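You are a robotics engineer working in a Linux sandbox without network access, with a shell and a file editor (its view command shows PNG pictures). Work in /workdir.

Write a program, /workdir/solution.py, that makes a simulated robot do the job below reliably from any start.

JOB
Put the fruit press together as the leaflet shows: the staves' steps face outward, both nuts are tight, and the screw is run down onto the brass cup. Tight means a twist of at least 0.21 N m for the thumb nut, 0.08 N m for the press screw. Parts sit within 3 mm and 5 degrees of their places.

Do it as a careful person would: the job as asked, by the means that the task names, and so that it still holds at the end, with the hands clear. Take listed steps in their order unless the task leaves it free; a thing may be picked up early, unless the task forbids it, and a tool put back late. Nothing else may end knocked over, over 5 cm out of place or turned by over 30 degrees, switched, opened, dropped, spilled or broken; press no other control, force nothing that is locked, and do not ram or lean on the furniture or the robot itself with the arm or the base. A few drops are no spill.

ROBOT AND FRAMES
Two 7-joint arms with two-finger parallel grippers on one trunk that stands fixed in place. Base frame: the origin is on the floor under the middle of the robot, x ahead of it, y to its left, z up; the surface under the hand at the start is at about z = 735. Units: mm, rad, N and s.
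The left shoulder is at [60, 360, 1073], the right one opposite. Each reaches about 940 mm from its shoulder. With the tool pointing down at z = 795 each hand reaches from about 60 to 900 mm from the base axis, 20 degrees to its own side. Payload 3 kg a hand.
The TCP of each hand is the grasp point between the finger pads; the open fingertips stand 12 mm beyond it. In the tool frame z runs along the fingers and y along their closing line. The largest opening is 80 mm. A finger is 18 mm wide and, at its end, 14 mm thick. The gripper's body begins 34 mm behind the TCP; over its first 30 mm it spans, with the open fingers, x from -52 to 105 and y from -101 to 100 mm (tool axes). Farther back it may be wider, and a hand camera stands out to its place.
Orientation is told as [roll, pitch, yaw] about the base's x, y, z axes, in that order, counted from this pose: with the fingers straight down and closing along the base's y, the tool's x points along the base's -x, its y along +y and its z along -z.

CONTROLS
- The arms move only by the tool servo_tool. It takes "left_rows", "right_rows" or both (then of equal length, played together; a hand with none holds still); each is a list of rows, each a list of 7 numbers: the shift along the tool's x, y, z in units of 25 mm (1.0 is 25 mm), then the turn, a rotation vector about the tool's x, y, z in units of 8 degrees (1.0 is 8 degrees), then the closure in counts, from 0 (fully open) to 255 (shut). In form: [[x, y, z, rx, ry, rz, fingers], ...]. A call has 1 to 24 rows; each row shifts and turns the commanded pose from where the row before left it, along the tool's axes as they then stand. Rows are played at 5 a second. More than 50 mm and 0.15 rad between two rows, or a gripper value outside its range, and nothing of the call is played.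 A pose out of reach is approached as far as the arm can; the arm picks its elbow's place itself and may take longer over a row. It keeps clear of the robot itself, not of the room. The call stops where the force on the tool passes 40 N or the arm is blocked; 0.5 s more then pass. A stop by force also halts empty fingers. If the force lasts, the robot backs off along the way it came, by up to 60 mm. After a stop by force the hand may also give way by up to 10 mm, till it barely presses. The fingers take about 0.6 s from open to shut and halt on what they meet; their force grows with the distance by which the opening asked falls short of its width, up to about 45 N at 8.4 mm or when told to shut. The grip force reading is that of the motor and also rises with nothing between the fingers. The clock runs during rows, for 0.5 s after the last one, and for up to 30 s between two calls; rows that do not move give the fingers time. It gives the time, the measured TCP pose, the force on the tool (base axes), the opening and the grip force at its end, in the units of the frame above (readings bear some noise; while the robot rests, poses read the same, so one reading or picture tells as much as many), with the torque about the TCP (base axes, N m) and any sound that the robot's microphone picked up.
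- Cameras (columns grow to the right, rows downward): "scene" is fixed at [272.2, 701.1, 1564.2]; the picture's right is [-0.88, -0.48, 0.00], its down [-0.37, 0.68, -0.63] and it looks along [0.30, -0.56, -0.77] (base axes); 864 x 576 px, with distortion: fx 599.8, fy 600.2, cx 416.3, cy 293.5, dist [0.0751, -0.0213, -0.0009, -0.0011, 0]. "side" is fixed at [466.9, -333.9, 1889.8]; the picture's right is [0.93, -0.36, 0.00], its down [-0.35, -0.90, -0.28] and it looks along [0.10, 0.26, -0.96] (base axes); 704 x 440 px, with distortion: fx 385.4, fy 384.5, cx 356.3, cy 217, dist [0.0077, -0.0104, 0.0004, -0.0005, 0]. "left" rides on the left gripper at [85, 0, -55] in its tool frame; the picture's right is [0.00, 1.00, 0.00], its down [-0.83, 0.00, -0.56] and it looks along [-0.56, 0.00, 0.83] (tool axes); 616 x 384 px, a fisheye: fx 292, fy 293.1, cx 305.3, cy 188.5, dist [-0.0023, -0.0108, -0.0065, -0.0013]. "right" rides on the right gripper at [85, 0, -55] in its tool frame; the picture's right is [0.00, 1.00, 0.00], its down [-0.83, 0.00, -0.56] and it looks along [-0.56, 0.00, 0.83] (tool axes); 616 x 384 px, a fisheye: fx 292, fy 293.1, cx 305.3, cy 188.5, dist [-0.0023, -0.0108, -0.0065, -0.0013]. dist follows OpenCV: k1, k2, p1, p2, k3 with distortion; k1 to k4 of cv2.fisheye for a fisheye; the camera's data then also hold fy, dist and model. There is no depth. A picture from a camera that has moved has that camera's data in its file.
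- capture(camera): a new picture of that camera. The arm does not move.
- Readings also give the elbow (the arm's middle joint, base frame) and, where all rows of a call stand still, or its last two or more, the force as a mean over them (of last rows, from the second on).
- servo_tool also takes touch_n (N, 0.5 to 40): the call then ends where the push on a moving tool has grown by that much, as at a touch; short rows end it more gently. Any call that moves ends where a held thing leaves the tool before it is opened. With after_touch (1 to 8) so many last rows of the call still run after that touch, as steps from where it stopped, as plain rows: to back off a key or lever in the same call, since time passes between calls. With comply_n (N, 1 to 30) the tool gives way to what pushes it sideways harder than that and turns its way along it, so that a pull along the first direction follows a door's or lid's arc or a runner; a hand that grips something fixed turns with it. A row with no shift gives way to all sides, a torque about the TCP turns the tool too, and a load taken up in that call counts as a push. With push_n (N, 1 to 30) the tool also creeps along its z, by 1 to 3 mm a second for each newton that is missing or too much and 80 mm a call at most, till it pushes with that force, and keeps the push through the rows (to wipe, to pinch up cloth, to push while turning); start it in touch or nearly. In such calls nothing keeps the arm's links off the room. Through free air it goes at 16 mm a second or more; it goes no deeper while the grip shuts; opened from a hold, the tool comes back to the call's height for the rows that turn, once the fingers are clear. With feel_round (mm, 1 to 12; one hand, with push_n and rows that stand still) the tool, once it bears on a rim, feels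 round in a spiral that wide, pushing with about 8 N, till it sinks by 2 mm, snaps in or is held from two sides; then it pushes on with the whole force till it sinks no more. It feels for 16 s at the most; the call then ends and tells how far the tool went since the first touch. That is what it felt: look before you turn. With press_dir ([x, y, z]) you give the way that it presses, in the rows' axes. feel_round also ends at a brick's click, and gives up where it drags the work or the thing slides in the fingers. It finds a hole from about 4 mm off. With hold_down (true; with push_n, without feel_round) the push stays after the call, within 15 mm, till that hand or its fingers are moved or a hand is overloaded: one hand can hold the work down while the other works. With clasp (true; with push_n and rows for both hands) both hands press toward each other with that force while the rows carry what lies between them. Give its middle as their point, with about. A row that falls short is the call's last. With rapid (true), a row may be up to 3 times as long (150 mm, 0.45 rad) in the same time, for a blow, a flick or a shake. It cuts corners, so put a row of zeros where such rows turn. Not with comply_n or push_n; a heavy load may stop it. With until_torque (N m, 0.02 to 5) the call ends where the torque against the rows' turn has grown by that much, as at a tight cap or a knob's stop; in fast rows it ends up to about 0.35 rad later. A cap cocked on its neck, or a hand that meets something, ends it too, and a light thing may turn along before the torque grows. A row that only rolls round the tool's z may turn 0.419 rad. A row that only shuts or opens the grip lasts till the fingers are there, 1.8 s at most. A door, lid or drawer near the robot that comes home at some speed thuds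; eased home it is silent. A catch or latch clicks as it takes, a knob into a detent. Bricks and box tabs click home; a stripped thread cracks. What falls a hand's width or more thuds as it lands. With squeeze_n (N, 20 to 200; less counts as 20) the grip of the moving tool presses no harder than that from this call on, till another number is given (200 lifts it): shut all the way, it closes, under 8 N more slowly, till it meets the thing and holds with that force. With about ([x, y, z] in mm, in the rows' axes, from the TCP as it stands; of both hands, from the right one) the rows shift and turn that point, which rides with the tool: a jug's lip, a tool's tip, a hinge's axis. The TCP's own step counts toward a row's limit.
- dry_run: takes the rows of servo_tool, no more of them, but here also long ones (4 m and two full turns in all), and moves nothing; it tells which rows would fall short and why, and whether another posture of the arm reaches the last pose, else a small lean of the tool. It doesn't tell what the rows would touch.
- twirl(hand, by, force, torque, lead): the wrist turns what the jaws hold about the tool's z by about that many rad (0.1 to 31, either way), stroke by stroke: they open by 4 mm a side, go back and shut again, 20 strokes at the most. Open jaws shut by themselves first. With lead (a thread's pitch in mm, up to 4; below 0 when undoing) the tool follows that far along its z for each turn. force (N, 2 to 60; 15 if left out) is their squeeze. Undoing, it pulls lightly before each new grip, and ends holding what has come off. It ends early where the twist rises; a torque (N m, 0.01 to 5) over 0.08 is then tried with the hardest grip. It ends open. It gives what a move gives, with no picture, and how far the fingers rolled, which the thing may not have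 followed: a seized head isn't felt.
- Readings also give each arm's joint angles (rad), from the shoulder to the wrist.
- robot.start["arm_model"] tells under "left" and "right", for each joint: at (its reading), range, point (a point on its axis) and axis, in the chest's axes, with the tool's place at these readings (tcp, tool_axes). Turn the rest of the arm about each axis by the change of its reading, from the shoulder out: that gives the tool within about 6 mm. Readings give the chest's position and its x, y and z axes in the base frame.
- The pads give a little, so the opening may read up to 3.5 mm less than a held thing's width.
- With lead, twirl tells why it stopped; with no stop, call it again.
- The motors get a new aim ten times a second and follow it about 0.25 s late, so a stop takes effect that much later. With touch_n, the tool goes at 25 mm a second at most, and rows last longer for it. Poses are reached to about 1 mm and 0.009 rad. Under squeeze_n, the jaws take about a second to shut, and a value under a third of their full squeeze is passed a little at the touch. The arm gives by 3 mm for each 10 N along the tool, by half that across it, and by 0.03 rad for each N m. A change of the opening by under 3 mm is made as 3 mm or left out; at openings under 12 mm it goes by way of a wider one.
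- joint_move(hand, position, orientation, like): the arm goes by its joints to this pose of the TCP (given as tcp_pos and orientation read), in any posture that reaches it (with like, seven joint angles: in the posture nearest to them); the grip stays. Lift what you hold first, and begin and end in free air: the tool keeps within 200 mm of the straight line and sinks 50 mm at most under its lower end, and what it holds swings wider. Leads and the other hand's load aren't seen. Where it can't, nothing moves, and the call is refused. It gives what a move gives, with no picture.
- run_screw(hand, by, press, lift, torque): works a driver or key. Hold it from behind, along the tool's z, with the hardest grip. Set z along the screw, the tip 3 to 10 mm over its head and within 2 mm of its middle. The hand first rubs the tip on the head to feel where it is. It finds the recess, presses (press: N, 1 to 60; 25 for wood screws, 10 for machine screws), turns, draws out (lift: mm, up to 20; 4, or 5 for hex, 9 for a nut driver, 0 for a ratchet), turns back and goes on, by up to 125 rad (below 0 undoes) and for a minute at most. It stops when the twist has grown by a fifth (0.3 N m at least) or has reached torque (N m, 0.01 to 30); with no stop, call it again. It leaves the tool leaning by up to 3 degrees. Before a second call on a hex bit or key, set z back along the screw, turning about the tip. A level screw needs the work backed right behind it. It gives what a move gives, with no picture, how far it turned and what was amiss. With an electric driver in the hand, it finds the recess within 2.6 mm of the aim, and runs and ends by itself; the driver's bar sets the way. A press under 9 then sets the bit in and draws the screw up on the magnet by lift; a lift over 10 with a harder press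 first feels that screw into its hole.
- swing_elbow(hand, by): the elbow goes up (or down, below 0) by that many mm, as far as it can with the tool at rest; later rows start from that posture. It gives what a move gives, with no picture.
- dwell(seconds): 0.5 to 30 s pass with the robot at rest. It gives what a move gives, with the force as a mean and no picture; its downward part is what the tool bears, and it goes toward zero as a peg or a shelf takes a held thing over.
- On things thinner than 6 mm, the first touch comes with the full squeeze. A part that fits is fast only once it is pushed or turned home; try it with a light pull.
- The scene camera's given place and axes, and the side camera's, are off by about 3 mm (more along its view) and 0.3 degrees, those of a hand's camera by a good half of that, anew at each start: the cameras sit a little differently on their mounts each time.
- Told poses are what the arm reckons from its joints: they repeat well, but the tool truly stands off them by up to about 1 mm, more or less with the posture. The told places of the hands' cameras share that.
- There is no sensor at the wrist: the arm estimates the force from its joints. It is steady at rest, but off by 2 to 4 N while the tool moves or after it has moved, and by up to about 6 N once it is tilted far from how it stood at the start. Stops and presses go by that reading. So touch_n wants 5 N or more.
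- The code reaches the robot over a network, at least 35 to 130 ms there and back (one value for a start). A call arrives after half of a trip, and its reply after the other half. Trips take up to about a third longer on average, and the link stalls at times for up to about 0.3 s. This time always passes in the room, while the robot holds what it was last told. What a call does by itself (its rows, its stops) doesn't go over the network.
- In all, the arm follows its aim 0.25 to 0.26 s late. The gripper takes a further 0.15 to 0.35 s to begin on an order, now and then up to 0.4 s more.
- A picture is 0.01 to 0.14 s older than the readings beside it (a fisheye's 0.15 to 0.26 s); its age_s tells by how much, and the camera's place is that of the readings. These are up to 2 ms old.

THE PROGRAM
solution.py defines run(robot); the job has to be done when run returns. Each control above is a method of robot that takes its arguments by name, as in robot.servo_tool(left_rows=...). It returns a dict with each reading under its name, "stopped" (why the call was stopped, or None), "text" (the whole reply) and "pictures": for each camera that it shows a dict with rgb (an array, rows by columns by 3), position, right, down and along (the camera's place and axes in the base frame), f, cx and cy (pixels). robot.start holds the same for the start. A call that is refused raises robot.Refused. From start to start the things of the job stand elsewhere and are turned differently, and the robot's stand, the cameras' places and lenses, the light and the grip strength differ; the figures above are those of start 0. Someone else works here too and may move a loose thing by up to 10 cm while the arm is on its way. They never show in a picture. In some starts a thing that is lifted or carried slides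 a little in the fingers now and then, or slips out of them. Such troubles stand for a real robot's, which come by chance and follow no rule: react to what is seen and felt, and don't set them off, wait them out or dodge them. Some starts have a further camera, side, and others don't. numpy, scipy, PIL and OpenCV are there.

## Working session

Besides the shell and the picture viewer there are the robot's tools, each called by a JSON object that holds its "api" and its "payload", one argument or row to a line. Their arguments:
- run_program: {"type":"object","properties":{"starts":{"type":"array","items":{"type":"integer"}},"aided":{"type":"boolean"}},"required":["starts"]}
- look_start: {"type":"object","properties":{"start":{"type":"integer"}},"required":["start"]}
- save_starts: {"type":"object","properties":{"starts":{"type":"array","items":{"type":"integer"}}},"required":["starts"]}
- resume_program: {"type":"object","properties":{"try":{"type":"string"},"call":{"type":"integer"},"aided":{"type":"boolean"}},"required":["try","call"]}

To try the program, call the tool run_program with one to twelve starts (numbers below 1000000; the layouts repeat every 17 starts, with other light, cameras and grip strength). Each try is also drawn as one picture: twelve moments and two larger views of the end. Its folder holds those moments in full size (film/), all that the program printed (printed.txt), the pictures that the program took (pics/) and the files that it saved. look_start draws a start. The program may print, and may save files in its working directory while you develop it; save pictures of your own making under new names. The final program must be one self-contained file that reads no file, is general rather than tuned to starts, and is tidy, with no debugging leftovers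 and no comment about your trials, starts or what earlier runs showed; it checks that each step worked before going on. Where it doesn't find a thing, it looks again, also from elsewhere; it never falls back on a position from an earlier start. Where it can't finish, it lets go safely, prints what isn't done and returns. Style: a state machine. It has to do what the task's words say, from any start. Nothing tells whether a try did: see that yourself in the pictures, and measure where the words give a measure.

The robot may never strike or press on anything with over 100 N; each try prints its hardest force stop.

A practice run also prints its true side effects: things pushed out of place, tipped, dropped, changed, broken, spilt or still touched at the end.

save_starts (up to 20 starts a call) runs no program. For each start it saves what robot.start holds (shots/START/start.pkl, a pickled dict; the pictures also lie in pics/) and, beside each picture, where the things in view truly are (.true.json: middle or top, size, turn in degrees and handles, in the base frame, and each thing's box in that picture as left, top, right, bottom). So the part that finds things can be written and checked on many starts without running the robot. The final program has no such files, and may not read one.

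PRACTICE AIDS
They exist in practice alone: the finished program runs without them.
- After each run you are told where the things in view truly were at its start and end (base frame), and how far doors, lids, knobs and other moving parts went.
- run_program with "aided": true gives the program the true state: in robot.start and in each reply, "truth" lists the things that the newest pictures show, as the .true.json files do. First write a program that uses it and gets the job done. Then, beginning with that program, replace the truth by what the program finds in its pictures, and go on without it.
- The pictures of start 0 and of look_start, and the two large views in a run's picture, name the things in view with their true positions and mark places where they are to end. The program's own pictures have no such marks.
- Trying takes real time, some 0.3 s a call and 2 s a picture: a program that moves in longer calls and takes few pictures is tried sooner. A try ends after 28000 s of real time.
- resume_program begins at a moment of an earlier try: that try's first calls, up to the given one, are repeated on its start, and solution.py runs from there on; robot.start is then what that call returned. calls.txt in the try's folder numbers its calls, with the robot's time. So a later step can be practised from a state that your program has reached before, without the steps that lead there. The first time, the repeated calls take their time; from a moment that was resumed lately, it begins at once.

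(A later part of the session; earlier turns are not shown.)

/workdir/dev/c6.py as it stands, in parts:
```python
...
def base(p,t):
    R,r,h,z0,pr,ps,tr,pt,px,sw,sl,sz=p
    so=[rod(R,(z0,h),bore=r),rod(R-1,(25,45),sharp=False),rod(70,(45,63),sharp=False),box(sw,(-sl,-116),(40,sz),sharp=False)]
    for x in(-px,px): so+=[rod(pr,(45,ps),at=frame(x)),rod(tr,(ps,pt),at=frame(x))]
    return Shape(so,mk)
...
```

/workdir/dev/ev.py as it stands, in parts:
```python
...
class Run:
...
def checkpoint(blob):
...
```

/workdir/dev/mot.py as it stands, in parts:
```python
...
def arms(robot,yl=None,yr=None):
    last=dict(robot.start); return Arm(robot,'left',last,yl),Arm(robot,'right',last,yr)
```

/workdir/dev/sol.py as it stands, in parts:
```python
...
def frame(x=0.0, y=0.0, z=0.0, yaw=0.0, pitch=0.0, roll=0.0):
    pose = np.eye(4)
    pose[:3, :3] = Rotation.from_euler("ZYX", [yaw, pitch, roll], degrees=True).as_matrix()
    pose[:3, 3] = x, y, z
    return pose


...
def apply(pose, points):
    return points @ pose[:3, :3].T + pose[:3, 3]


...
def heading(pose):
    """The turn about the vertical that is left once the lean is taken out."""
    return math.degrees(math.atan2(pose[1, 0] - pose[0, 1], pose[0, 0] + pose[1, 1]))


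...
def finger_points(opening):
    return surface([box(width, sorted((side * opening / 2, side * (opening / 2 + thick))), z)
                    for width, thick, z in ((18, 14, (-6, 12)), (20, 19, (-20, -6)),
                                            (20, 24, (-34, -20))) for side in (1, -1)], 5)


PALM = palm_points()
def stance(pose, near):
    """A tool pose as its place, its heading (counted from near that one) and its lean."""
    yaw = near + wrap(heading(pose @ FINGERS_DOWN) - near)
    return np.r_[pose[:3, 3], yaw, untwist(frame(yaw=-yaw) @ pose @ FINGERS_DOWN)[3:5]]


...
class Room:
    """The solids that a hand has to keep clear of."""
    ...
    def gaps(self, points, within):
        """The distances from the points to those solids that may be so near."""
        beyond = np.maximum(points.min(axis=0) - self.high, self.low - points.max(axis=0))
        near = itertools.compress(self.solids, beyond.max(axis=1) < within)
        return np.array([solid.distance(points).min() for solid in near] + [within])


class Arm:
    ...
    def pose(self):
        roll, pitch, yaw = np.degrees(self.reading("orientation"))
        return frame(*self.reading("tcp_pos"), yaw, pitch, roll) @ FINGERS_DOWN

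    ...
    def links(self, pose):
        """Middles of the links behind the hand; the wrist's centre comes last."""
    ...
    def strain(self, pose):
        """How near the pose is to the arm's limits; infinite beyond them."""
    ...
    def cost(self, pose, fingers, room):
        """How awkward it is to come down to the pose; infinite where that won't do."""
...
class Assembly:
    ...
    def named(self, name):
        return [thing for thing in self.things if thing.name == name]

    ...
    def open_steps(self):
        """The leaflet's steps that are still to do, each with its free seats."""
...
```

```bash
cd /workdir; for d in runs/02[012]_* runs/030_*; do echo -n "$(basename $d) "; awk '/===== beam/{f=1; printf "%s %s %s %s %s %s %s ", $3,$5,$6,$7,$8,$9,$10} f&&/beam\(held\)/{print $3,$4,$5,$6,$7,$8,$9; exit}' $d/log.txt; done 2>/dev/null | cut -c1-150; echo;  awk '/===== beam/{f=1} f' runs/030_start62/log.txt | grep -E "@|!!!|====" | tail -n +22 | cut -c1-170
```

```text
020_start18 right [-22.0 0.0 19.9 0.0 0.0 30.0] m0.64 [-1.7 -0.0 2.7 -0.0 2.5 -0.0]
020_start27 right [-26.0 0.0 18.4 0.0 0.0 -10.0] m0.76 [-0.6 -0.1 0.0 -0.0 -0.1 0.0]
020_start29 right [-52.1 0.0 21.9 0.0 0.0 -20.0] m0.28 [-1.0 0.0 -1.3 0.2 1.6 -0.1]
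021_start36 right [-25.0 0.0 17.0 0.0 0.0 0.0] m0.71 [0.1 -0.0 0.5 -0.2 -0.1 0.1]
021_start37 right [-1.0 0.0 18.4 0.0 0.0 -10.0] m0.72 [-1.5 -0.1 0.9 -0.1 0.3 -0.1]
021_start38 right [51.0 0.0 18.4 0.0 0.0 10.0] m0.68 [0.8 -0.1 1.1 -0.3 0.3 0.1]
021_start40 right [0.0 0.0 17.0 0.0 0.0 0.0] m0.57 [0.5 -0.1 0.5 -0.1 0.1 0.0]
021_start42 right [26.0 0.0 18.4 0.0 0.0 10.0] m0.56 [0.7 0.0 -0.7 -0.1 0.1 -0.0]
021_start43 right [27.1 0.0 21.9 0.0 0.0 20.0] right [-51.0 0.0 20.9 0.0 0.0 -10.0] m0.32 [-1.2 -0.1 -1.2 -0.3 4.4 0.0]
022_start35 right [2.1 0.0 19.4 0.0 0.0 20.0] m0.70 [-0.6 -0.0 -2.2 0.1 -1.2 -0.1]
022_start39 right [0.0 0.0 17.0 0.0 0.0 0.0] m0.43 [-0.4 -0.0 0.4 0.2 0.3 0.0]
022_start41 022_start44 right [-26.0 0.0 18.4 0.0 0.0 -10.0] m0.69 [0.0 -0.1 -0.1 -0.1 -0.0 0.1]
022_start45 right [-52.1 0.0 19.4 0.0 0.0 -20.0] m0.65 [0.1 -0.1 0.1 -0.3 0.3 0.1]
022_start46 right [-52.1 0.0 21.9 0.0 0.0 -20.0] m0.28 [-1.4 0.1 -3.3 0.2 2.8 0.0]
022_start47 right [0.0 0.0 17.0 0.0 0.0 0.0] m0.63 [0.2 -0.0 0.2 -0.0 0.1 0.0]
022_start48 right [0.0 0.0 17.0 0.0 0.0 0.0] right [-1.0 0.0 18.4 0.0 0.0 -10.0] m0.73 [0.1 -0.0 0.7 0.1 -0.0 -0.0]
022_start49 right [-50.0 0.0 17.0 0.0 0.0 0.0] m0.57 [-0.1 -0.0 -0.2 0.2 0.3 0.0]
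022_start50 right [0.0 0.0 17.0 0.0 0.0 0.0] m0.44 [0.7 -0.0 0.7 -0.1 0.0 0.1]
022_start51 right [-50.0 0.0 17.0 0.0 0.0 0.0] m0.73 [-0.6 -0.0 0.1 0.1 0.5 -0.1]
022_start53 right [-25.0 0.0 17.0 0.0 0.0 0.0] m0.67 [-1.2 -0.0 0.5 -0.0 0.3 -0.1]
030_start54 right [-1.0 0.0 18.4 0.0 0.0 -10.0] m0.72 [-1.0 -0.1 0.3 -0.1 -0.0 -0.2]
030_start55 right [51.0 0.0 18.4 0.0 0.0 10.0] m0.76 [0.6 -0.1 0.1 -0.1 0.2 0.1]
030_start56 right [0.0 0.0 17.0 0.0 0.0 0.0] m0.59 [-0.7 -0.0 0.4 0.0 -0.0 -0.0]
030_start57 right [0.0 0.0 17.0 0.0 0.0 0.0] m0.69 [0.7 -0.0 2.7 0.2 0.3 -0.1]
030_start58 right [0.0 0.0 17.0 0.0 0.0 0.0] m0.51 [-0.2 -0.0 -0.3 0.1 -0.1 0.0]
030_start59 right [26.0 0.0 18.4 0.0 0.0 10.0] m0.69 [0.2 -0.0 -0.3 -0.1 -0.1 -0.0]
030_start60 right [27.1 0.0 21.9 0.0 0.0 20.0] m0.68 [0.8 0.3 1.0 1.0 -4.4 0.2]
030_start61 030_start62 right [-52.1 0.0 19.4 0.0 0.0 -20.0] m0.11 [0.0 0.0 0.0 0.0 0.0 0.0]
030_start63 right [-52.1 0.0 21.9 0.0 0.0 -20.0] right [70.0 5.0 9.0 179.9 90.0 -0.0] m0.73 [-1.4 -0.0 0.3 -0.3 -0.1 -0.0]
030_start64 right [0.0 0.0 17.0 0.0 0.0 0.0] m0.53 [-0.7 -0.1 -1.2 0.1 -0.1 -0.0]
030_start65 right [0.0 0.0 17.0 0.0 0.0 0.0] m0.56 [0.6 -0.1 0.0 0.1 0.2 0.0]

  !!! the beam did not go in
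    @312 beam(held) m0.27 [-0.7 -0.1 0.7 0.4 -1.7 -0.4] -> [7.5 -0.3 -18.8 1.0 17.2 -1.9]
    @312 beam(held) m0.38 [8.7 0.1 0.7 -0.3 15.8 0.7] -> [16.0 -0.5 -20.7 1.0 33.0 -1.1]
  !!! the beam did not go in
    @321 beam(held) m0.19 [-0.0 -0.0 0.0 0.0 0.0 -0.0] -> [16.0 -0.5 -20.7 1.0 33.0 -1.1]
    @321 beam(held) m0.57 [9.3 -0.1 2.8 -0.2 15.1 0.1] -> [25.3 -0.7 -23.5 1.0 48.2 -0.8]
===== beam right grip [52.1 0.0 19.4 0.0 0.0 20.0] () seat [0 0 172 0 0 180]
    @330 beam m0.24 [0.0 0.0 0.0 0.0 0.0 0.0] -> [684.2 -288.5 735.0 -87.0]
  !!! the beam is not where it was
    @341 beam m0.27 [-3.3 -5.7 0.0 0.0 0.0 1.5] -> [678.3 -285.5 735.0 -85.5]
    @333 HUNT4 beam r1.03 [676 -257 748]  lean 1 [-0.0 -0.0 1.0] [1.03 0.16 0.85 0.00]
    @343 HUNT3 beam r0.87 [676 -257 748]  lean 0 [-0.0 0.0 1.0] [0.87 0.12 0.60 0.09]
===== beam right grip [51.0 0.0 18.4 0.0 0.0 10.0] () seat [0 0 172 0 0 180]
    @349 beam m0.85 [0.1 0.0 0.0 0.0 -0.0 0.1] -> [676.4 -256.9 735.0 94.5]
    @351 beam m0.54 [0.5 -0.3 0.0 0.0 0.0 0.1] -> [676.7 -256.4 735.0 94.7]
    @357 beam(held) m0.60 [0.2 -0.1 1.2 -0.4 -7.0 0.1] -> [0.2 -0.1 1.2 -0.4 -7.0 0.1]
    @357 base m0.92 [0.3 0.6 -0.1 0.0 0.0 0.0] -> [526.2 8.7 735.1 -90.4]
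  !!! the beam has slid in the fingers
    @362 beam(held) m0.52 [-0.1 -0.5 3.4 -0.1 -4.0 0.5] -> [-0.3 -0.7 4.6 -0.6 -10.9 0.6]
    @362 base m0.93 [-0.0 -0.2 0.1 0.0 0.0 -0.0] -> [526.0 8.8 735.2 -90.4]
  !!! the beam has slid in the fingers
    @367 beam(held) m0.53 [-0.3 -0.1 0.9 -0.4 -4.9 0.1] -> [-0.8 -0.7 5.4 -1.0 -15.8 0.6]
    @367 base m0.92 [-0.0 0.1 -0.1 0.0 0.0 -0.0] -> [526.1 8.8 735.1 -90.4]
  !!! the beam has slid in the fingers
    @372 beam(held) m0.60 [-0.2 -0.0 1.2 0.1 -4.9 -0.1] -> [-1.3 -0.8 6.5 -0.9 -20.7 0.6]
    @372 base m0.92 [0.2 -0.2 0.2 0.0 0.0 -0.0] -> [525.8 8.6 735.3 -90.4]
  !!! the beam has slid in the fingers
    @377 beam(held) m0.31 [-0.0 -0.0 3.1 -0.0 -5.0 -0.2] -> [-2.5 -0.8 9.3 -0.8 -25.7 0.5]
    @377 beam(held) m0.80 [0.5 0.7 -6.1 0.6 -15.2 -0.7] -> [0.6 -0.2 4.0 -0.0 -40.9 -0.0]
  !!! the beam did not go in
```

```bash
cd /workdir/dev; python3 ev.py 030_start62 274 279:1 284:0 292:1 297:1 302:1
```

```text
Traceback (most recent call last):
  File "/workdir/dev/ev.py", line 31, in <module>
    e=R.at(int(n))[int(o[0] or 0)]; v,t,others=R.case(e,'before' if o[1]=='b' else 'after')
      ~~~~~~~~~~~~^^^^^^^^^^^^^^^^
IndexError: list index out of range
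```

View /workdir/out/a.png

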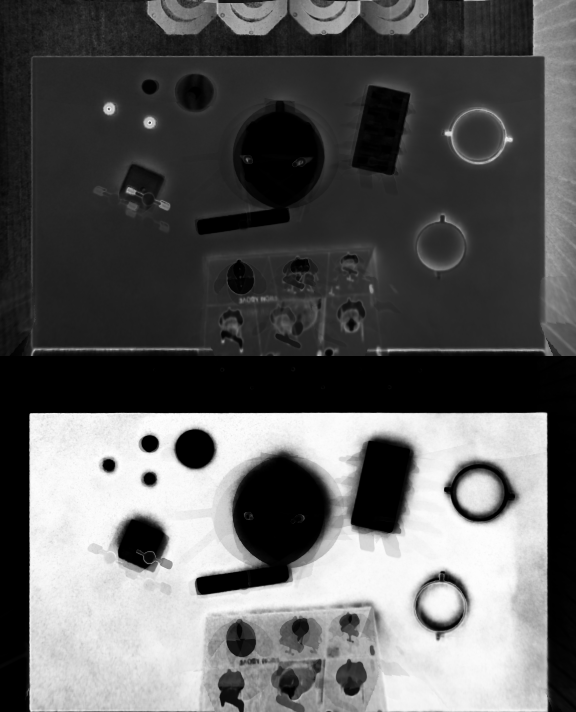

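```bash
cd /workdir/dev; cat > w5.py <<'E'
from ev import *
import sys
for name in sys.argv[1:]:
    R=Run(name)
    for n,st,blob in R.D['checks']:
        if st=='CHOOSE':
            A=checkpoint(blob)
            if A.open_steps() and A.open_steps()[0].name=='beam': break
    step=A.open_steps()[0]; part,=A.named('beam'); base,=A.named('base')
    fingers=finger_points(step.opening); room=Room([t for t in A.things if t is not part]); arm=A.arms[1]
    print(name,part.pose[:2,3].round(),round(heading(part.pose)),'base',base.pose[:2,3].round())
    rows={}
    for g in step.grips:
        s=stance(g.pose,0); x=int(round(s[0]/25)*25) if g.cost<10 or abs(s[3])<1 else 'bush'
        for arm in A.arms:
            for turn in (0,180):
                p=part.pose@frame(yaw=turn)@g.approach
                pick=arm.cost(p,fingers,room); put=min(arm.cost(base.pose@step.seats[0]@frame(yaw=t)@g.pose,fingers,room) for t in (0,180))
                tot=pick+put+g.cost
                if tot<rows.get(x,(np.inf,))[0]:
                    near=sorted((Room([t]).gaps(apply(p,PALM),99).min(),t.name) for t in A.things if t is not part)[0]
                    nf=sorted((Room([t]).gaps(apply(p,fingers),99).min(),t.name) for t in A.things if t is not part)[0]
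                    nl=sorted((Room([t]).gaps(arm.links(p),199).min()-48,t.name) for t in A.things if t is not part)[0]
                    rows[x]=(tot,'%s pick %.1f (strain %.1f) put %.1f grip %.1f'%(arm.side,pick,arm.strain(p),put,g.cost),stance(g.approach,0).round(),'palm %.0f %s'%near,'fing %.0f %s'%nf,'link %.0f %s'%nl)
    for k,v in rows.items(): print('  ',k,'%.1f'%v[0],*v[1:])
E
python3 w5.py 030_start62 030_start63 030_start55 022_start49 022_start51 030_start60
```

```text
030_start62 [ 684. -289.] 93 base [526.   9.]
   0 33.1 right pick 25.7 (strain 1.5) put 0.6 grip 6.8 [ 3.  1. 22.  2. -8. 30.] palm 1 leaflet fing 18 block link 81 screw
   -25 18.1 right pick 11.8 (strain 0.8) put 0.5 grip 5.8 [-26.  -1.  21.   1.   9. -10.] palm 5 leaflet fing 18 block link 80 screw
   25 17.0 right pick 1.6 (strain 1.4) put 7.7 grip 7.8 [28.  1. 22.  2. -8. 30.] palm 14 screw fing 22 block link 92 screw
   -50 6.3 right pick 0.8 (strain 0.8) put 0.5 grip 5.0 [-52.   0.  19.   0.   0. -20.] palm 17 block fing 31 block link 77 screw
   50 7.0 right pick 1.4 (strain 1.4) put 0.6 grip 5.0 [52.  0. 19.  0.  0. 20.] palm 17 block fing 31 block link 77 screw
   bush 11.6 right pick 0.6 (strain 0.6) put 0.8 grip 10.2 [ -1.   1.  31. 135.  -0.  10.] palm 18 block fing 35 block link 82 screw
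030_start63 [ 838. -214.] 97 base [ 652. -169.]
   25 83.0 right pick 67.3 (strain 3.3) put 8.0 grip 7.8 [28. -1. 22. -2.  8. 30.] palm -0 base fing 35 leaflet link 56 base
   -50 18.4 right pick 8.1 (strain 2.2) put 0.8 grip 9.5 [-52.   1.  22.  -2.  -9. -20.] palm 7 leaflet fing 33 leaflet link 49 base
   50 19.2 right pick 8.8 (strain 2.9) put 1.0 grip 9.5 [52. -1. 22. -2.  9. 20.] palm 7 leaflet fing 33 leaflet link 49 base
   bush 127.9 right pick 114.8 (strain 4.0) put 0.9 grip 12.2 [ -3.   1.  32. 165.  -0.  30.] palm -1 base fing 28 base link 36 base
030_start55 [ 781. -257.] 89 base [632.   5.]
   0 25.2 right pick 17.2 (strain 4.7) put 1.2 grip 6.8 [ 3. -1. 22. -2.  8. 30.] palm 3 screw fing 12 block link 33 base
   -25 23.3 right pick 16.9 (strain 4.1) put 0.7 grip 5.8 [-26.   1.  21.  -1.  -9. -10.] palm 2 screw fing 14 block link 59 base
   25 13.1 right pick 5.5 (strain 4.1) put 1.0 grip 6.5 [27. -1. 22. -2.  9. 20.] palm 10 screw fing 15 block link 38 base
   -50 9.3 right pick 4.4 (strain 2.4) put 0.7 grip 4.2 [-51.   0.  18.   0.   0. -10.] palm 17 screw fing 26 block link 19 base
   50 8.2 right pick 3.2 (strain 1.2) put 0.8 grip 4.2 [51.  0. 18.  0.  0. 10.] palm 17 screw fing 26 block link 19 base
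   bush 12.3 right pick 1.2 (strain 1.2) put 1.1 grip 10.0 [ 0.  0. 30. 75.  0.  0.] palm 16 block fing 27 block link 53 screw
022_start49 [ 578. -339.] 103 base [448. -50.]
   0 6.0 right pick 0.8 (strain 0.8) put 0.5 grip 4.8 [ -1.  -1.  21.   1.   9. -10.] palm 19 block fing 35 block link 93 screw
   -25 6.7 right pick 0.8 (strain 0.8) put 0.5 grip 5.5 [-25.  -1.  19.   0.   9.   0.] palm 18 block fing 45 block link 82 screw
   25 5.6 right pick 2.5 (strain 1.1) put 1.0 grip 2.0 [27.  0. 19.  0.  0. 20.] palm 10 block fing 46 block link 92 screw
   -50 5.2 right pick 0.8 (strain 0.8) put 0.5 grip 4.0 [-50.   0.  17.   0.   0.   0.] palm 17 block fing 54 block link 63 screw
   50 5.5 right pick 1.1 (strain 1.1) put 0.5 grip 4.0 [50.  0. 17.  0.  0.  0.] palm 17 block fing 54 block link 63 screw
   bush 11.3 right pick 0.5 (strain 0.5) put 0.8 grip 10.0 [  0.   0.  30. 105.   0.   0.] palm 18 block fing 31 block link 70 screw
022_start51 [ 755. -400.] 108 base [ 581. -122.]
   0 6.8 right pick 1.2 (strain 1.2) put 0.8 grip 4.8 [ -1.  -1.  21.   1.   9. -10.] palm 18 block fing 33 block link 91 screw
   -25 7.4 right pick 1.1 (strain 1.1) put 0.9 grip 5.5 [-25.  -1.  19.   0.   9.   0.] palm 17 block fing 41 block link 84 screw
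   25 6.6 right pick 3.1 (strain 1.3) put 1.5 grip 2.0 [27.  0. 19.  0.  0. 20.] palm 10 block fing 41 block link 88 screw
   -50 5.8 right pick 1.0 (strain 1.0) put 0.8 grip 4.0 [-50.   0.  17.   0.   0.   0.] palm 15 block fing 48 block link 65 screw
   50 6.1 right pick 1.2 (strain 1.2) put 0.9 grip 4.0 [50.  0. 17.  0.  0.  0.] palm 15 block fing 48 block link 65 screw
   bush 11.3 right pick 0.7 (strain 0.7) put 0.7 grip 10.0 [  0.   0.  30. 105.   0.   0.] palm 15 screw fing 35 block link 69 screw
030_start60 [ 783. -114.] 98 base [614. -22.]
   0 20.1 right pick 18.4 (strain 2.8) put 0.7 grip 1.0 [ 2.  0. 19.  0.  0. 20.] palm 5 base fing 40 base link 46 base
   -25 9.7 right pick 8.0 (strain 2.0) put 0.6 grip 1.0 [-25.   0.  17.   0.   0.   0.] palm 8 leaflet fing 45 leaflet link 27 base
   25 9.1 right pick 1.9 (strain 1.9) put 0.7 grip 6.5 [27. -1. 22. -2.  9. 20.] palm 19 leaflet fing 46 leaflet link 31 base
   -50 10.4 right pick 1.0 (strain 0.8) put 0.6 grip 8.8 [-51.   1.  21.  -1.  -9. -10.] palm 20 leaflet fing 44 leaflet link 24 base
   50 11.4 right pick 1.9 (strain 1.8) put 0.7 grip 8.8 [51. -1. 21. -1.  9. 10.] palm 20 leaflet fing 44 leaflet link 24 base
   bush 12.9 right pick 2.2 (strain 2.2) put 0.7 grip 10.0 [ 0.  0. 30. 15.  0.  0.] palm 15 base fing 41 base link 31 base
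```

```bash
cd /workdir/dev; python3 mm.py 030_start62@271 030_start62@278 030_start62@285 030_start62@357 030_start62@372 030_start62@377; cat mm.py
```

```text
from ev import *
ims=[]
for a in sys.argv[1:]:
    r,n=a.split('@'); R=Run(r); im=cv2.imread(R.pic[int(n)])[:,58:558]; im=(255*(im/255.)**.75).astype(np.uint8); cv2.putText(im,a,(5,18),0,.6,(255,255,255),2); ims.append(im)
c=min(3,len(ims)); ims+=[ims[0]*0]*(-len(ims)%c)
cv2.imwrite('/workdir/out/a.png',np.vstack([np.hstack(ims[i:i+c]) for i in range(0,len(ims),c)]))
```

View /workdir/out/a.png

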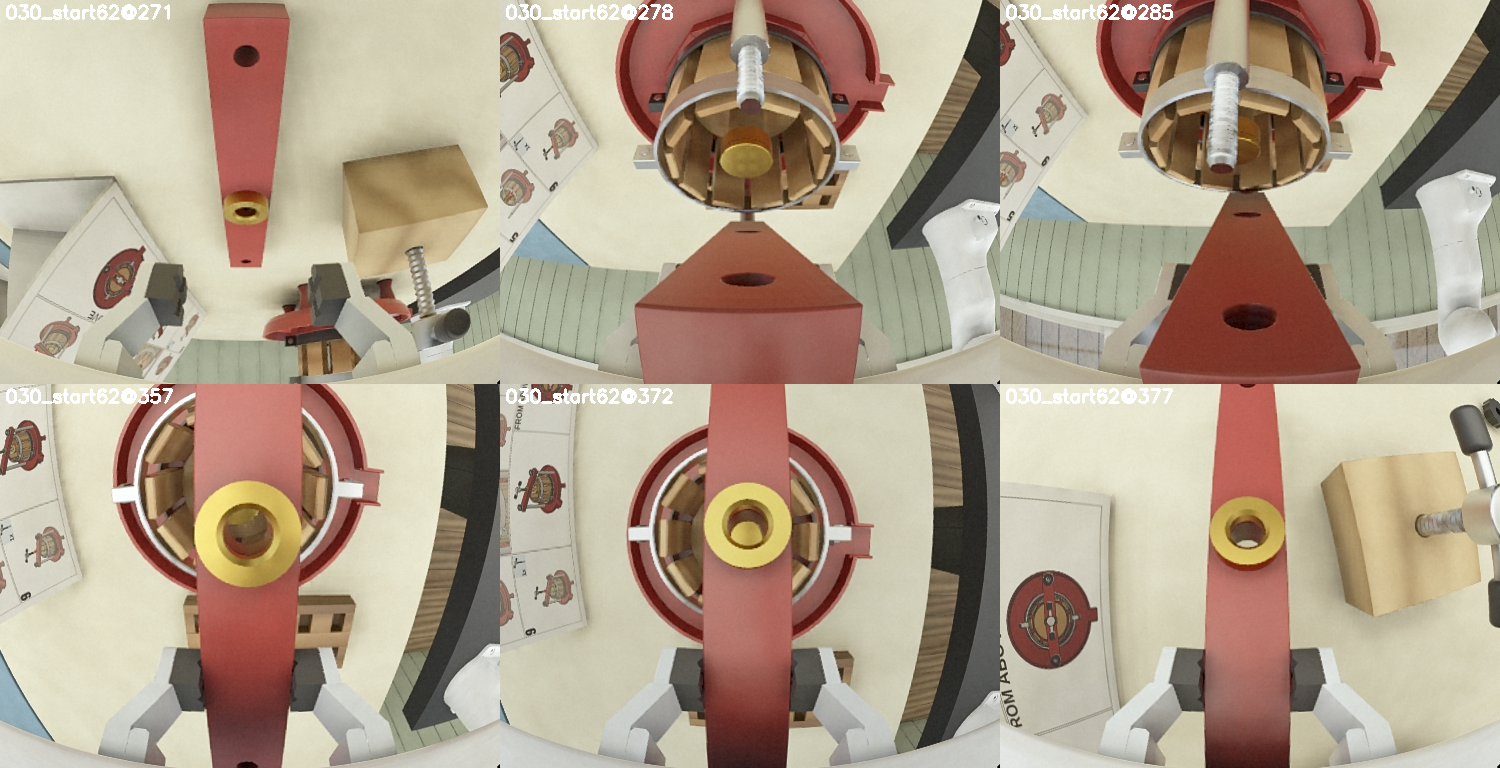

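```bash
cd /workdir; for d in runs/02[012]_* runs/030_*; do echo -n "$(basename $d) "; grep -E "(hoop|beam)\(held\)" $d/log.txt | head -3 | sed -E 's/.*@[0-9]+ ([a-z]+).*\(held\) m([0-9.]+) \[([^]]*)\].*/\1 \2 \3/' | awk '{printf "| %s m%s x%s z%s p%s ", $1,$2,$3,$5,$7}';  grep -E "stave\(held\)" $d/log.txt | sed -E 's/.*\(held\) m([0-9.]+) \[([^]]*)\].*/\2/' | awk '{if ($3*$3>z*z) z=$3; if ($5*$5>p*p) p=$5} END {printf "| stave z%s p%s", z,p}'; echo " slips $(grep -c slipped $d/printed.txt)"; done 2>/dev/null | cut -c1-170; head -5 runs/030_start62/calls.txt | cut -c1-200
```

```text
020_start18 | wide m0.57 x-0.7 z-0.2 p-0.4 | narrow m0.80 x-0.1 z-0.4 p0.0 | beam m0.64 x-1.7 z2.7 p2.5 | stave z2.8 p-3.8 slips 3
020_start27 | wide m0.52 x0.8 z-0.9 p0.1 | narrow m0.58 x-0.4 z0.6 p0.4 | beam m0.76 x-0.6 z0.0 p-0.1 | stave z0.9 p-0.4 slips 0
020_start29 | wide m0.58 x0.2 z-1.0 p-0.1 | narrow m0.84 x1.5 z-1.7 p0.1 | beam m0.28 x-1.0 z-1.3 p1.6 | stave z-0.8 p0.2 slips 1
021_start36 | wide m0.52 x-0.5 z0.0 p0.5 | narrow m0.81 x-0.3 z-0.2 p-0.0 | beam m0.71 x0.1 z0.5 p-0.1 | stave z1.2 p0.3 slips 0
021_start37 | wide m0.48 x-0.4 z-0.0 p0.9 | narrow m0.71 x0.4 z-0.9 p-0.5 | beam m0.72 x-1.5 z0.9 p0.3 | stave z1.6 p-1.4 slips 2
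021_start38 | wide m0.50 x1.0 z-0.0 p-0.4 | narrow m0.62 x-0.8 z0.9 p0.8 | beam m0.68 x0.8 z1.1 p0.3 | stave z-1.1 p0.4 slips 0
021_start40 | wide m0.48 x0.5 z-0.9 p0.1 | narrow m0.61 x-0.5 z0.5 p0.7 | beam m0.57 x0.5 z0.5 p0.1 | stave z1.5 p-0.4 slips 1
021_start42 | wide m0.47 x0.6 z-0.4 p-0.1 | narrow m0.78 x0.1 z-0.0 p-0.3 | beam m0.56 x0.7 z-0.7 p0.1 | stave z-1.5 p5.1 slips 0
021_start43 | wide m0.43 x0.5 z-0.3 p-0.1 | wide m0.51 x5.4 z-4.7 p-4.6 | wide m0.49 x0.2 z-0.1 p-0.3 | stave z1.6 p0.5 slips 2
022_start35 | wide m0.81 x0.1 z0.9 p0.7 | narrow m0.77 x1.4 z0.1 p-0.3 | beam m0.70 x-0.6 z-2.2 p-1.2 | stave z0.9 p-0.5 slips 2
022_start39 | wide m0.78 x0.6 z0.2 p-0.3 | narrow m0.80 x0.2 z-0.4 p0.6 | beam m0.43 x-0.4 z0.4 p0.3 | stave z0.7 p-0.3 slips 0
022_start41 | stave z0.8 p0.7 slips 1
022_start44 | wide m0.65 x0.1 z0.6 p0.7 | narrow m0.82 x0.3 z-0.1 p0.2 | beam m0.69 x0.0 z-0.1 p-0.0 | stave z0.5 p-0.5 slips 0
022_start45 | wide m0.80 x1.4 z0.9 p-0.0 | narrow m0.79 x0.3 z-1.1 p-0.2 | beam m0.65 x0.1 z0.1 p0.3 | stave z4.0 p-0.9 slips 1
022_start46 | wide m0.72 x0.3 z-0.2 p0.1 | narrow m0.77 x0.7 z0.0 p-0.1 | beam m0.28 x-1.4 z-3.3 p2.8 | stave z0.6 p0.5 slips 0
022_start47 | wide m0.75 x-0.3 z0.4 p0.1 | narrow m0.79 x0.2 z-0.7 p0.3 | beam m0.63 x0.2 z0.2 p0.1 | stave z0.9 p0.4 slips 0
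022_start48 | wide m0.68 x0.1 z-0.6 p0.0 | narrow m0.78 x0.7 z0.6 p-0.1 | beam m0.73 x0.1 z0.7 p-0.0 | stave z-1.0 p0.6 slips 2
022_start49 | wide m0.60 x0.9 z-0.2 p-0.4 | narrow m0.74 x0.3 z-0.6 p-0.4 | beam m0.57 x-0.1 z-0.2 p0.3 | stave z-1.0 p0.6 slips 0
022_start50 | wide m0.63 x0.2 z-0.5 p0.1 | narrow m0.79 x0.7 z0.3 p0.4 | beam m0.44 x0.7 z0.7 p0.0 | stave z3.2 p1.0 slips 0
022_start51 | wide m0.68 x-0.2 z0.1 p-2.2 | narrow m0.80 x1.3 z-0.5 p-0.0 | beam m0.73 x-0.6 z0.1 p0.5 | stave z0.9 p0.2 slips 0
022_start53 | wide m0.80 x0.1 z0.4 p-5.1 | wide m0.81 x0.1 z0.0 p-0.6 | narrow m0.85 x0.3 z0.5 p0.5 | stave z1.9 p1.1 slips 0
030_start54 | wide m0.76 x0.3 z-0.1 p-0.1 | narrow m0.81 x-0.2 z-0.9 p0.2 | beam m0.72 x-1.0 z0.3 p-0.0 | stave z0.9 p0.5 slips 0
030_start55 | wide m0.74 x0.7 z0.0 p-0.1 | narrow m0.80 x0.6 z-0.6 p0.2 | beam m0.76 x0.6 z0.1 p0.2 | stave z-1.0 p0.9 slips 0
030_start56 | wide m0.80 x-0.4 z-0.0 p0.5 | narrow m0.83 x0.7 z0.0 p0.6 | beam m0.59 x-0.7 z0.4 p-0.0 | stave z1.0 p0.5 slips 0
030_start57 | wide m0.70 x-0.1 z0.0 p0.4 | narrow m0.82 x0.2 z-0.3 p0.4 | beam m0.69 x0.7 z2.7 p0.3 | stave z0.8 p-0.4 slips 0
030_start58 | wide m0.68 x0.4 z-0.6 p0.3 | narrow m0.80 x-0.2 z-1.0 p0.3 | beam m0.51 x-0.2 z-0.3 p-0.1 | stave z-0.6 p0.4 slips 0
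030_start59 | wide m0.78 x-0.1 z-0.5 p-0.2 | narrow m0.67 x1.0 z-0.1 p-0.3 | beam m0.69 x0.2 z-0.3 p-0.1 | stave z2.4 p0.4 slips 0
030_start60 | wide m0.71 x0.4 z0.2 p-0.5 | narrow m0.76 x0.0 z0.2 p0.0 | beam m0.68 x0.8 z1.0 p-4.4 | stave z1.0 p-0.6 slips 0
030_start61 | wide m0.73 x-0.4 z1.0 p-2.6 | narrow m0.77 x1.2 z-1.0 p-0.5 | stave z2.7 p-0.7 slips 2
030_start62 | wide m0.64 x1.0 z0.0 p-3.3 | narrow m0.80 x0.9 z-0.4 p-4.1 | beam m0.11 x0.0 z0.0 p0.0 | stave z1.6 p1.1 slips 0
030_start63 | wide m0.75 x0.8 z0.0 p-0.9 | narrow m0.74 x1.6 z-0.9 p-0.1 | beam m0.73 x-1.4 z0.3 p-0.1 | stave z2.0 p-0.6 slips 1
030_start64 | wide m0.70 x0.8 z-0.2 p0.0 | narrow m0.76 x0.6 z-0.0 p-0.0 | beam m0.53 x-0.7 z-1.2 p-0.1 | stave z1.1 p-0.5 slips 0
030_start65 | wide m0.70 x-0.2 z0.9 p-2.7 | narrow m0.75 x-0.1 z0.6 p-0.0 | beam m0.56 x0.6 z0.0 p0.2 | stave z1.9 p0.7 slips 1
1 1.8 s servo_tool
2 1.9 s capture
3 2.0 s capture
4 4.0 s servo_tool
5 4.0 s capture
```

```bash
cd /workdir; for s in 58 63 61; do echo == $s; grep -E "@.*(narrow|INSPECT)" runs/030_start$s/log.txt | cut -c1-150; done; awk '/===== narrow/{f=1} /===== plate/{f=0} f' runs/030_start58/log.txt | grep -E "^  #" | tail -5| cut -c1-170;  awk '/===== beam/{f=1} /===== nut/{f=0} f' runs/030_start63/log.txt | grep -E "@|!!!|=====|stopped|^[A-Z]" | cut -c1-170
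```

```text
== 58
    @215 narrow hoop m0.52 [0.9 -0.2 0.0 0.0 0.0 -0.1] -> [718.1 451.5 735.0 178.9]
    @218 narrow hoop m0.57 [-1.2 -0.7 0.0 0.0 0.0 0.4] -> [719.3 452.2 735.0 179.2]
    @224 narrow hoop(held) m0.80 [-0.2 0.0 -1.0 -0.2 0.3 -0.0] -> [-0.2 0.0 -1.0 -0.2 0.3 -0.0]
    @229 narrow hoop m0.66 [-0.2 -0.3 -1.1 -0.2 -0.2 0.1] -> [579.9 59.9 863.0 -178.2]
    @518 narrow hoop m0.53 [-0.4 0.3 -0.9 0.0 -0.0 0.0] -> [580.4 59.7 861.4 -178.3]
== 63
    @211 narrow hoop m0.51 [-1.2 -0.5 0.0 0.0 0.0 -0.3] -> [889.8 226.0 735.0 124.5]
    @214 narrow hoop m0.54 [-0.8 1.1 0.0 0.0 0.0 -0.8] -> [889.3 224.7 735.0 123.7]
    @220 narrow hoop(held) m0.74 [1.6 0.1 -0.9 0.1 -0.1 0.2] -> [1.6 0.1 -0.9 0.1 -0.1 0.2]
    @225 narrow hoop m0.68 [0.2 0.0 0.1 0.3 -0.0 0.0] -> [653.2 -169.5 863.0 79.1]
    @532 narrow hoop m0.43 [0.4 -0.3 -0.5 -0.0 -0.0 -0.0] -> [653.1 -169.3 861.8 78.9]
== 61
    @248 narrow hoop m0.42 [1.3 -0.2 0.0 0.0 0.0 -0.1] -> [782.6 442.2 735.0 -75.3]
    @251 narrow hoop m0.40 [0.0 0.5 0.0 0.0 0.0 -0.2] -> [783.1 442.3 735.0 -75.5]
    @258 narrow hoop(held) m0.77 [1.2 -0.0 -1.0 0.2 -0.5 -0.0] -> [1.2 -0.0 -1.0 0.2 -0.5 -0.0]
    @263 narrow hoop m0.73 [0.6 -0.3 -0.5 -0.2 0.0 0.1] -> [648.5 67.9 863.1 -179.0]
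  #223 t425 l 2  [495.5 65.8 917.4 1.1 0.1 -10.1] F[0.4 -0.5 0.2] Tz 0.01 w 9.8  
  #225 t427 l 8 touch_n=10 [503.9 57.6 899.1 1.7 -0.2 -10.3] F[-0.8 0.8 -0.5] Tz 0.23 w 9.8  
  #226 t430 l 11 touch_n=6 [504.5 57.4 878.0 1.6 -0.2 -10.6] F[-1.6 0.1 0.4] Tz 0.11 w 9.8  stopped in row 11 (left hand): TOUCH
  #227 t431 l 1  [504.5 57.3 878.0 1.6 -0.2 -10.5] F[-1.6 0.2 0.1] Tz 0.09 w 25.7  
  #228 t433 l 5  [504.8 57.6 923.0 1.6 -0.2 -10.6] F[-1.2 1.5 0.3] Tz 0.08 w 25.7  
===== beam right grip [-52.1 0.0 21.9 0.0 0.0 -20.0] () seat [0 0 172 0 0 180]
REACH after #261 cpu 75
    @263 beam m0.78 [0.3 -0.3 0.0 0.0 0.0 -0.1] -> [838.0 -213.7 735.0 96.5]
GRASP after #264 cpu 75
    @266 beam m0.48 [-1.5 0.7 0.0 0.0 0.0 -0.4] -> [837.4 -215.3 735.0 96.1]
CARRY after #267 cpu 75
  #270 t501 r 2  [600.2 -158.5 983.8 -11.3 0.0 -20.4] F[0.4 -1.5 2.3] Tz -0.06 w 0.0  stopped in row 1 (right hand): the held thing left the tool
  !!! the beam has slipped out of the fingers
RECOVER after #270 cpu 75
SEARCH after #272 cpu 75
    @279 beam m0.17 [0.0 0.0 0.0 0.0 0.0 0.0] -> [651.4 -168.7 962.3 -11.3]
    @273 HUNT4 beam r0.83 [591 35 751]  lean 89 [0.0 1.0 0.0] [0.83 0.46 0.71 0.37]
EXAMINE after #279 cpu 101
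    @284 HUNT3 beam r0.75 [591 35 750]  lean 90 [0.0 1.0 0.0] [0.75 0.44 0.24 0.17]
CHOOSE after #288 cpu 128
===== beam right grip [70.0 5.0 9.0 179.9 90.0 -0.0] ('beam', 1, 0) seat [591 22 750 2 126 127]
REACH after #288 cpu 132
    @292 beam m0.82 [0.1 -1.0 0.1 0.1 -0.1 -0.5] -> [590.6 21.7 749.1 177.9]
GRASP after #293 cpu 132
    @295 beam m0.68 [-0.3 -0.3 -0.1 0.1 0.0 0.2] -> [590.9 21.6 748.8 178.1]
CARRY after #296 cpu 133
OFFER after #298 cpu 133
TAKE_OVER after #302 cpu 133
    @306 identify beam m0.61 [0.9 0.5 0.0 -0.2 0.2 1.8]  [0.61 0.26 0.44 0.30]
    @306 identify beam m0.61 [0.0 0.1 -0.0 0.1 -0.0 -0.0]  [0.61 0.24 0.39 0.28]
CARRY after #312 cpu 134
ALIGN after #314 cpu 134
    @317 beam(held) m0.73 [-1.4 -0.0 0.3 -0.3 -0.1 -0.0] -> [-1.4 -0.0 0.3 -0.3 -0.1 -0.0]
    @317 base m0.85 [-0.3 0.5 0.3 0.0 0.0 -0.0] -> [651.7 -169.8 735.2 168.8]
INSERT after #317 cpu 134
  #319 t652 l 16 touch_n=6 [625.0 -165.2 925.8 -11.3 -0.1 -9.9] F[0.1 -1.1 -4.0] Tz 0.34 w 29.9  stopped in row 16 (left hand): TOUCH
RELEASE after #319 cpu 134
    @322 beam m0.75 [-0.1 0.3 -0.3 -0.3 0.2 -0.0] -> [651.9 -170.2 907.1 -11.3]
CHOOSE after #322 cpu 134
```

```bash
cd /workdir; awk '/===== nut/{f=1} f' runs/030_start65/log.txt | grep -vE "^[A-Z]+ after" | sed -E 's/F\[[^]]*\] //' | cut -c1-150 | awk 'NR<=14 || /stopped|twirl|@|====/' | head -48; grep -n "40 N\|passe" runs/030_start65/log.txt | cut -c1-250
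```

```text
===== nut right grip [0.0 0.0 14.0 0.0 0.0 0.0] () seat [98 0 190 0 0 180]
  #344 t754 r 21  [553.2 -557.7 793.2 58.6 -0.1 -0.0] Tz 0.1 w 46.1  
    @345 nut m0.76 [0.1 0.3 0.0 0.0 0.0 -1.9] -> [552.3 -557.7 735.0 56.6]
  #347 t757 r 11 touch_n=8 [552.4 -557.7 750.0 56.6 -0.1 0.0] Tz 0.01 w 46.1  
    @348 nut m0.57 [0.7 0.1 0.0 0.0 0.0 -0.2] -> [552.6 -557.1 735.0 56.5]
  #349 t759 r 1  [552.4 -557.8 750.0 56.6 -0.1 0.0] Tz 0.01 w 30.1  
  #350 t761 r 4  [551.9 -557.8 773.9 56.7 -0.1 -0.0] Tz 0.14 w 30.1  
  #351 t765 r 19  [665.9 -192.1 971.3 92.9 -0.1 -0.1] Tz 0.07 w 30.1 q3 56 
  #353 t766 r 2  [657.8 -200.4 970.9 92.8 -0.1 -0.1] Tz 0.07 w 30.1 q3 57 
    @354 nut(held) m0.61 [-0.1 -0.1 0.5 -0.1 0.1 0.3] -> [-0.1 -0.1 0.5 -0.1 0.1 0.3]
    @354 base m0.72 [-0.1 -0.1 0.1 0.0 0.0 0.1] -> [658.8 -93.6 735.1 -86.9]
  #355 t768 r 7 touch_n=10 [664.7 -191.2 957.6 93.3 -0.1 -0.2] Tz 0.0 w 30.1 q3 55 
  #356 t770 r 7 touch_n=6 [664.0 -191.6 947.6 93.9 -0.1 -0.1] Tz -0.01 w 30.1 q3 54 stopped in row 7 (right hand): TOUCH
  #357 t835 r twirl by=31 lead=1.25 torque=0.3 [663.7 -192.2 943.8 -76.3 -0.1 -0.1] Tz 0.1 w 45.8  fingers rolled: 18.675|strokes: 7
  #358 t896 r twirl by=31 lead=1.25 torque=0.3 [663.6 -192.0 940.6 -86.4 -0.2 0.0] Tz 0.1 w 46.1  fingers rolled: 15.882|strokes: 6
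  #359 t929 r twirl by=31 lead=1.25 torque=0.3 [663.0 -192.1 940.1 68.1 -0.0 0.4] Tz 0.02 w 46.1  fingers rolled: 3.229|strokes: 4|stopped: the twist 
    @392 nut m0.68 [-0.4 0.1 -0.4 -0.5 -0.0 10.9] -> [662.8 -192.3 925.1 32.9]
===== nut right grip [-1.0 0.0 15.4 0.0 0.0 -10.0] () seat [-98 0 190 0 0 180]
    @394 nut m0.69 [-0.1 0.2 0.0 0.0 0.0 1.1] -> [480.2 -415.7 735.0 12.5]
    @397 nut m0.54 [0.4 -0.1 0.0 0.0 0.0 0.3] -> [480.6 -415.7 735.0 12.8]
    @403 nut(held) m0.44 [0.6 0.1 -0.7 0.6 -0.1 -1.1] -> [0.6 0.1 -0.7 0.6 -0.1 -1.1]
    @403 nut(held) m0.44 [0.0 0.0 0.0 -0.0 0.0 0.0] -> [0.6 0.1 -0.7 0.6 -0.1 -1.1]
    @403 base m0.82 [0.4 -0.7 -0.2 0.0 0.0 -0.2] -> [658.2 -94.0 734.9 -87.1]
  #405 t984 r 7 touch_n=6 [653.1 3.4 947.4 91.9 0.8 -9.8] Tz 0.0 w 30.1  stopped in row 6 (right hand): TOUCH
    @408 nut m0.68 [0.2 -0.2 -0.1 0.0 -0.0 3.6] -> [653.2 3.9 932.5 96.6]
===== nut right grip [0.0 0.0 14.0 0.0 0.0 0.0] () seat [-98 0 190 0 0 180]
    @410 nut m0.71 [0.1 -0.2 -0.0 -0.0 -0.0 1.1] -> [653.4 3.9 932.5 67.6]
    @413 nut m0.56 [0.4 -0.1 0.0 0.0 -0.0 -0.4] -> [653.6 4.2 932.5 67.3]
  #415 t1057 r twirl by=31 lead=1.25 torque=0.3 [652.9 3.6 944.0 -73.1 0.6 0.5] Tz 0.05 w 48.0  fingers rolled: 18.151|strokes: 7
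  #416 t1118 r twirl by=31 lead=1.25 torque=0.3 [652.8 4.2 940.4 -73.4 0.4 -0.0] Tz -0.1 w 46.1  fingers rolled: 15.708|strokes: 6
  #417 t1162 r twirl by=31 lead=1.25 torque=0.3 [652.8 3.3 940.0 69.1 -0.0 -0.5] Tz 0.02 w 46.1  fingers rolled: 4.573|strokes: 5|stopped: the twist a
  #448 t1208 r twirl by=31 lead=1.25 torque=0.3 [652.7 4.1 940.4 -42.1 -0.0 0.3] Tz 0.03 w 48.3  fingers rolled: 1.082|strokes: 3|stopped: the twist a
    @482 nut m0.73 [0.4 -0.2 -1.3 0.0 -0.0 9.4] -> [652.6 3.8 925.1 11.1]
===== screw right grip [0.0 0.0 112.0 0.0 0.0 0.0] () seat [0 0 -32 0 0 0]
    @484 screw m0.69 [-1.6 -0.1 0.0 0.0 0.0 -0.2] -> [580.0 -418.4 735.0 73.7]
    @487 screw m0.69 [0.1 0.2 0.0 0.0 0.0 -0.1] -> [579.9 -418.3 735.0 73.5]
    @493 screw(held) m0.60 [-0.7 0.0 0.9 0.9 -0.3 0.1] -> [-0.7 0.0 0.9 0.9 -0.3 0.1]
    @493 beam m0.76 [0.2 -0.5 0.1 -0.0 -0.0 -0.1] -> [658.0 -93.7 907.4 93.2]
  #495 t1262 r 17 touch_n=6 [657.8 -94.8 1008.6 93.1 0.7 0.5] Tz 0.09 w 23.4  stopped in row 17 (right hand): TOUCH
  #558 t1387 r 24 push_n=4 until_torque=0.25 [658.0 -94.4 989.5 102.5 -0.2 -0.1] Tz 0.11 w 23.0  stopped in row 16 (right hand): the torque grew by th
  #583 t1411 r 21 push_n=4 until_torque=0.25 [657.5 -93.7 989.3 56.7 -0.2 -0.4] Tz 0.17 w 23.4  stopped in row 3 (right hand): the torque grew by the 
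    @588 screw m0.60 [-1.1 0.9 -0.9 0.4 -0.1 37.8] -> [659.2 -93.7 875.5 92.7]
    @595 base m0.78 [0.0 -0.2 0.0 0.0 0.0 0.1] -> [657.9 -94.0 734.9 -86.9]
    @595 wide hoop m0.55 [-0.1 0.5 -0.9 0.0 -0.0 -0.0] -> [657.5 -93.5 797.8 -176.6]
    @595 narrow hoop m0.62 [0.4 -0.6 -1.3 0.0 0.0 0.0] -> [658.6 -94.0 861.9 -176.6]
    @595 plate m0.88 [0.6 0.0 0.6 0.0 -0.0 0.0] -> [659.2 -92.1 798.6 53.2]
    @595 cup m0.69 [0.2 -0.9 -0.8 0.0 -0.0 -0.0] -> [659.4 -92.3 857.0 52.8]
    @595 beam m0.78 [0.2 -0.1 -0.6 -0.0 0.0 0.0] -> [657.9 -93.6 906.8 93.3]
210:  #147 t322 l 22  [522.8 69.4 837.8 -77.6 -0.3 -0.3] F[0.8 0.5 1.5] Tz 0.04 w 80.0  stopped in row 21 (left hand): the force on the tool passed its limit at 40 N (the readings are from after the stop)
```

```bash
cd /workdir; cat > dev/tz.sh <<'E'
#!/bin/bash
# twist readings after each twirl that stopped
awk '/twirl.*stopped/{f=1; match($0,/fingers rolled: [0-9.]+/); printf "\n  %s: ", substr($0,RSTART+16,RLENGTH-16); next} /RELEASE|twirl/{f=0} f&&/^  #/{match($0,/Tz [-0-9.]+/); t=substr($0,RSTART+3,RLENGTH-3); match($0,/ w [0-9.]+/); w=substr($0,RSTART+3,RLENGTH-3)+0; printf "%s%.0f ", (w<35&&pw>=35?"| ":""), 100*t; pw=w}' /workdir/runs/$1/log.txt; echo
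E
chmod +x dev/tz.sh; for s in 65 54 56 60 63; do echo -n $s; dev/tz.sh 030_start$s; done; awk '/#13[0-9] /{f=1} /#152 /{f=0} f' runs/030_start65/log.txt | cut -c1-200
```

```text
65
  3.229: 7 7 6 4 -1 | 10 18 20 12 17 9 3 12 11 10 11 0 5 -5 0 -8 -5 -5 22 32 17 35 29 23 20 
  4.573: 3 3 4 3 6 | 20 37 27 16 28 17 17 4 6 11 9 5 0 -1 -7 -6 0 22 18 16 14 15 23 10 7 
  1.082: 6 10 11 8 12 11 | -6 0 5 -1 20 32 46 31 28 37 38 28 15 30 15 31 12 10 13 -2 11 3 5 13 -2 
54
  4.084: -4 12 10 -5 7 | 0 35 18 31 21 29 28 16 1 2 -7 6 10 34 63 42 33 36 52 
  3.63: 4 -5 -5 -2 1 | 16 27 29 43 9 13 25 14 16 0 -18 -19 -10 -6 42 30 31 55 
56
  3.211: -5 -3 -6 -10 -5 | 7 33 40 26 34 28 22 30 13 1 5 26 21 22 4 10 4 -13 -1 3 18 26 31 19 27 
  3.648: 8 0 -3 7 7 | 8 29 24 15 14 21 20 17 6 8 20 26 38 35 39 41 52 48 
60
  3.77: 2 -3 3 -2 -2 | 12 31 41 36 35 25 32 33 25 27 23 12 16 3 8 9 -6 -9 -1 23 32 33 11 39 33 
  3.648: 3 8 5 7 3 | 6 26 18 25 18 18 10 14 13 0 -8 -17 12 26 21 39 38 60 44 34 40 36 34 49 45 
63
  5.201: -2 17 2 12 5 | 5 36 18 18 29 29 12 30 13 12 32 28 16 16 9 2 28 50 32 55 52 62 
  5.55: 4 6 9 4 12 | 7 34 41 30 17 26 7 20 39 12 15 3 0 2 5 20 -8 4 -12 35 21 47 45 30 19 
  #130 t258 r 1  [584.1 120.2 839.9 91.3 0.0 -9.9] F[-0.9 -1.0 0.6] Tz 0.08 w 7.4  
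CARRY after #130 cpu 68
  #131 t260 r 4  [584.5 120.0 863.9 91.3 0.0 -9.9] F[-1.2 0.0 -1.4] Tz -0.05 w 7.4  
  #132 t261 r 24  [584.1 120.0 963.2 91.3 -0.2 -10.0] F[0.0 0.2 0.1] Tz 0.09 w 0.0  stopped in row 4 (right hand): the held thing left the tool
  !!! the stave has slipped out of the fingers
RECOVER after #132 cpu 69
  #133 t262 r 1  [584.1 119.8 963.0 91.3 0.0 -9.9] F[-0.2 0.4 -0.8] Tz 0.09 w 24.0  
  #134 t264 r 5  [583.9 119.8 1008.0 91.3 0.0 -9.9] F[-1.2 -0.1 -0.6] Tz 0.05 w 24.0  
SEARCH after #134 cpu 69
  #136 t268 r 18  [400.1 -560.0 1128.9 -0.0 0.0 -0.2] F[-2.6 0.2 -0.8] Tz 0.1 w 79.7  
  #137 t272 r 17  [508.0 56.5 1015.1 42.9 0.0 9.8] F[-0.8 -0.4 -0.6] Tz 0.1 w 79.7  
  #139 t275 r 11  [546.4 44.7 1015.3 102.9 -0.0 10.0] F[-2.8 1.6 -0.4] Tz 0.03 w 79.7 q3 47 
  #141 t279 r 19  [499.4 95.7 1015.3 -16.9 0.0 10.2] F[-2.3 -0.1 -1.8] Tz 0.09 w 79.7  
    @142 rack m0.86 [0.2 0.4 0.0 0.0 0.0 -0.0] -> [665.8 99.8 735.0 1.0]
    @142 stave m0.18 [0.0 0.0 0.0 -0.0 0.0 0.0] -> [581.4 124.5 866.3 -178.7]
    @135 HUNT4 stave r0.78 [521 69 742]  lean 89 [-1.0 -0.0 0.0] [0.78 0.75 0.08 0.19 0.70 0.65 0.15 0.04]
EXAMINE after #142 cpu 95
  #143 t310 r 17  [397.8 -559.5 1130.3 -0.4 0.0 -0.1] F[-1.8 0.4 -0.9] Tz 0.1 w 79.7  
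  #144 t315 l 24  [511.8 105.5 851.1 -168.3 0.2 -0.1] F[1.6 0.7 -0.1] Tz 0.02 w 80.0  
  #145 t317 l 6  [521.8 68.8 802.6 -181.9 0.0 0.2] F[1.3 2.3 -0.6] Tz 0.16 w 80.0  
  #147 t322 l 22  [522.8 69.4 837.8 -77.6 -0.3 -0.3] F[0.8 0.5 1.5] Tz 0.04 w 80.0  stopped in row 21 (left hand): the force on the tool passed its limit at 40 N (the readings are from after the stop)
  #148 t324 l 8  [523.8 69.7 835.8 -76.7 2.0 -0.5] F[-1.4 5.4 18.9] Tz 0.36 w 79.7  
  #150 t329 l 22  [517.0 69.6 798.7 27.4 0.9 1.9] F[1.4 0.5 -1.1] Tz 0.2 w 80.0  
    @146 HUNT3 stave r0.49 [521 69 742]  lean 90 [-1.0 0.0 0.0] [0.49 0.45 0.21 0.20 0.37 0.40 0.07 0.04]
CHOOSE after #151 cpu 115
===== stave right grip [-9.1 0.0 20.8 -180.0 0.0 114.8] ('stave', 2, 0) seat [508 117 742 58 75 -58]
REACH after #151 cpu 118
```

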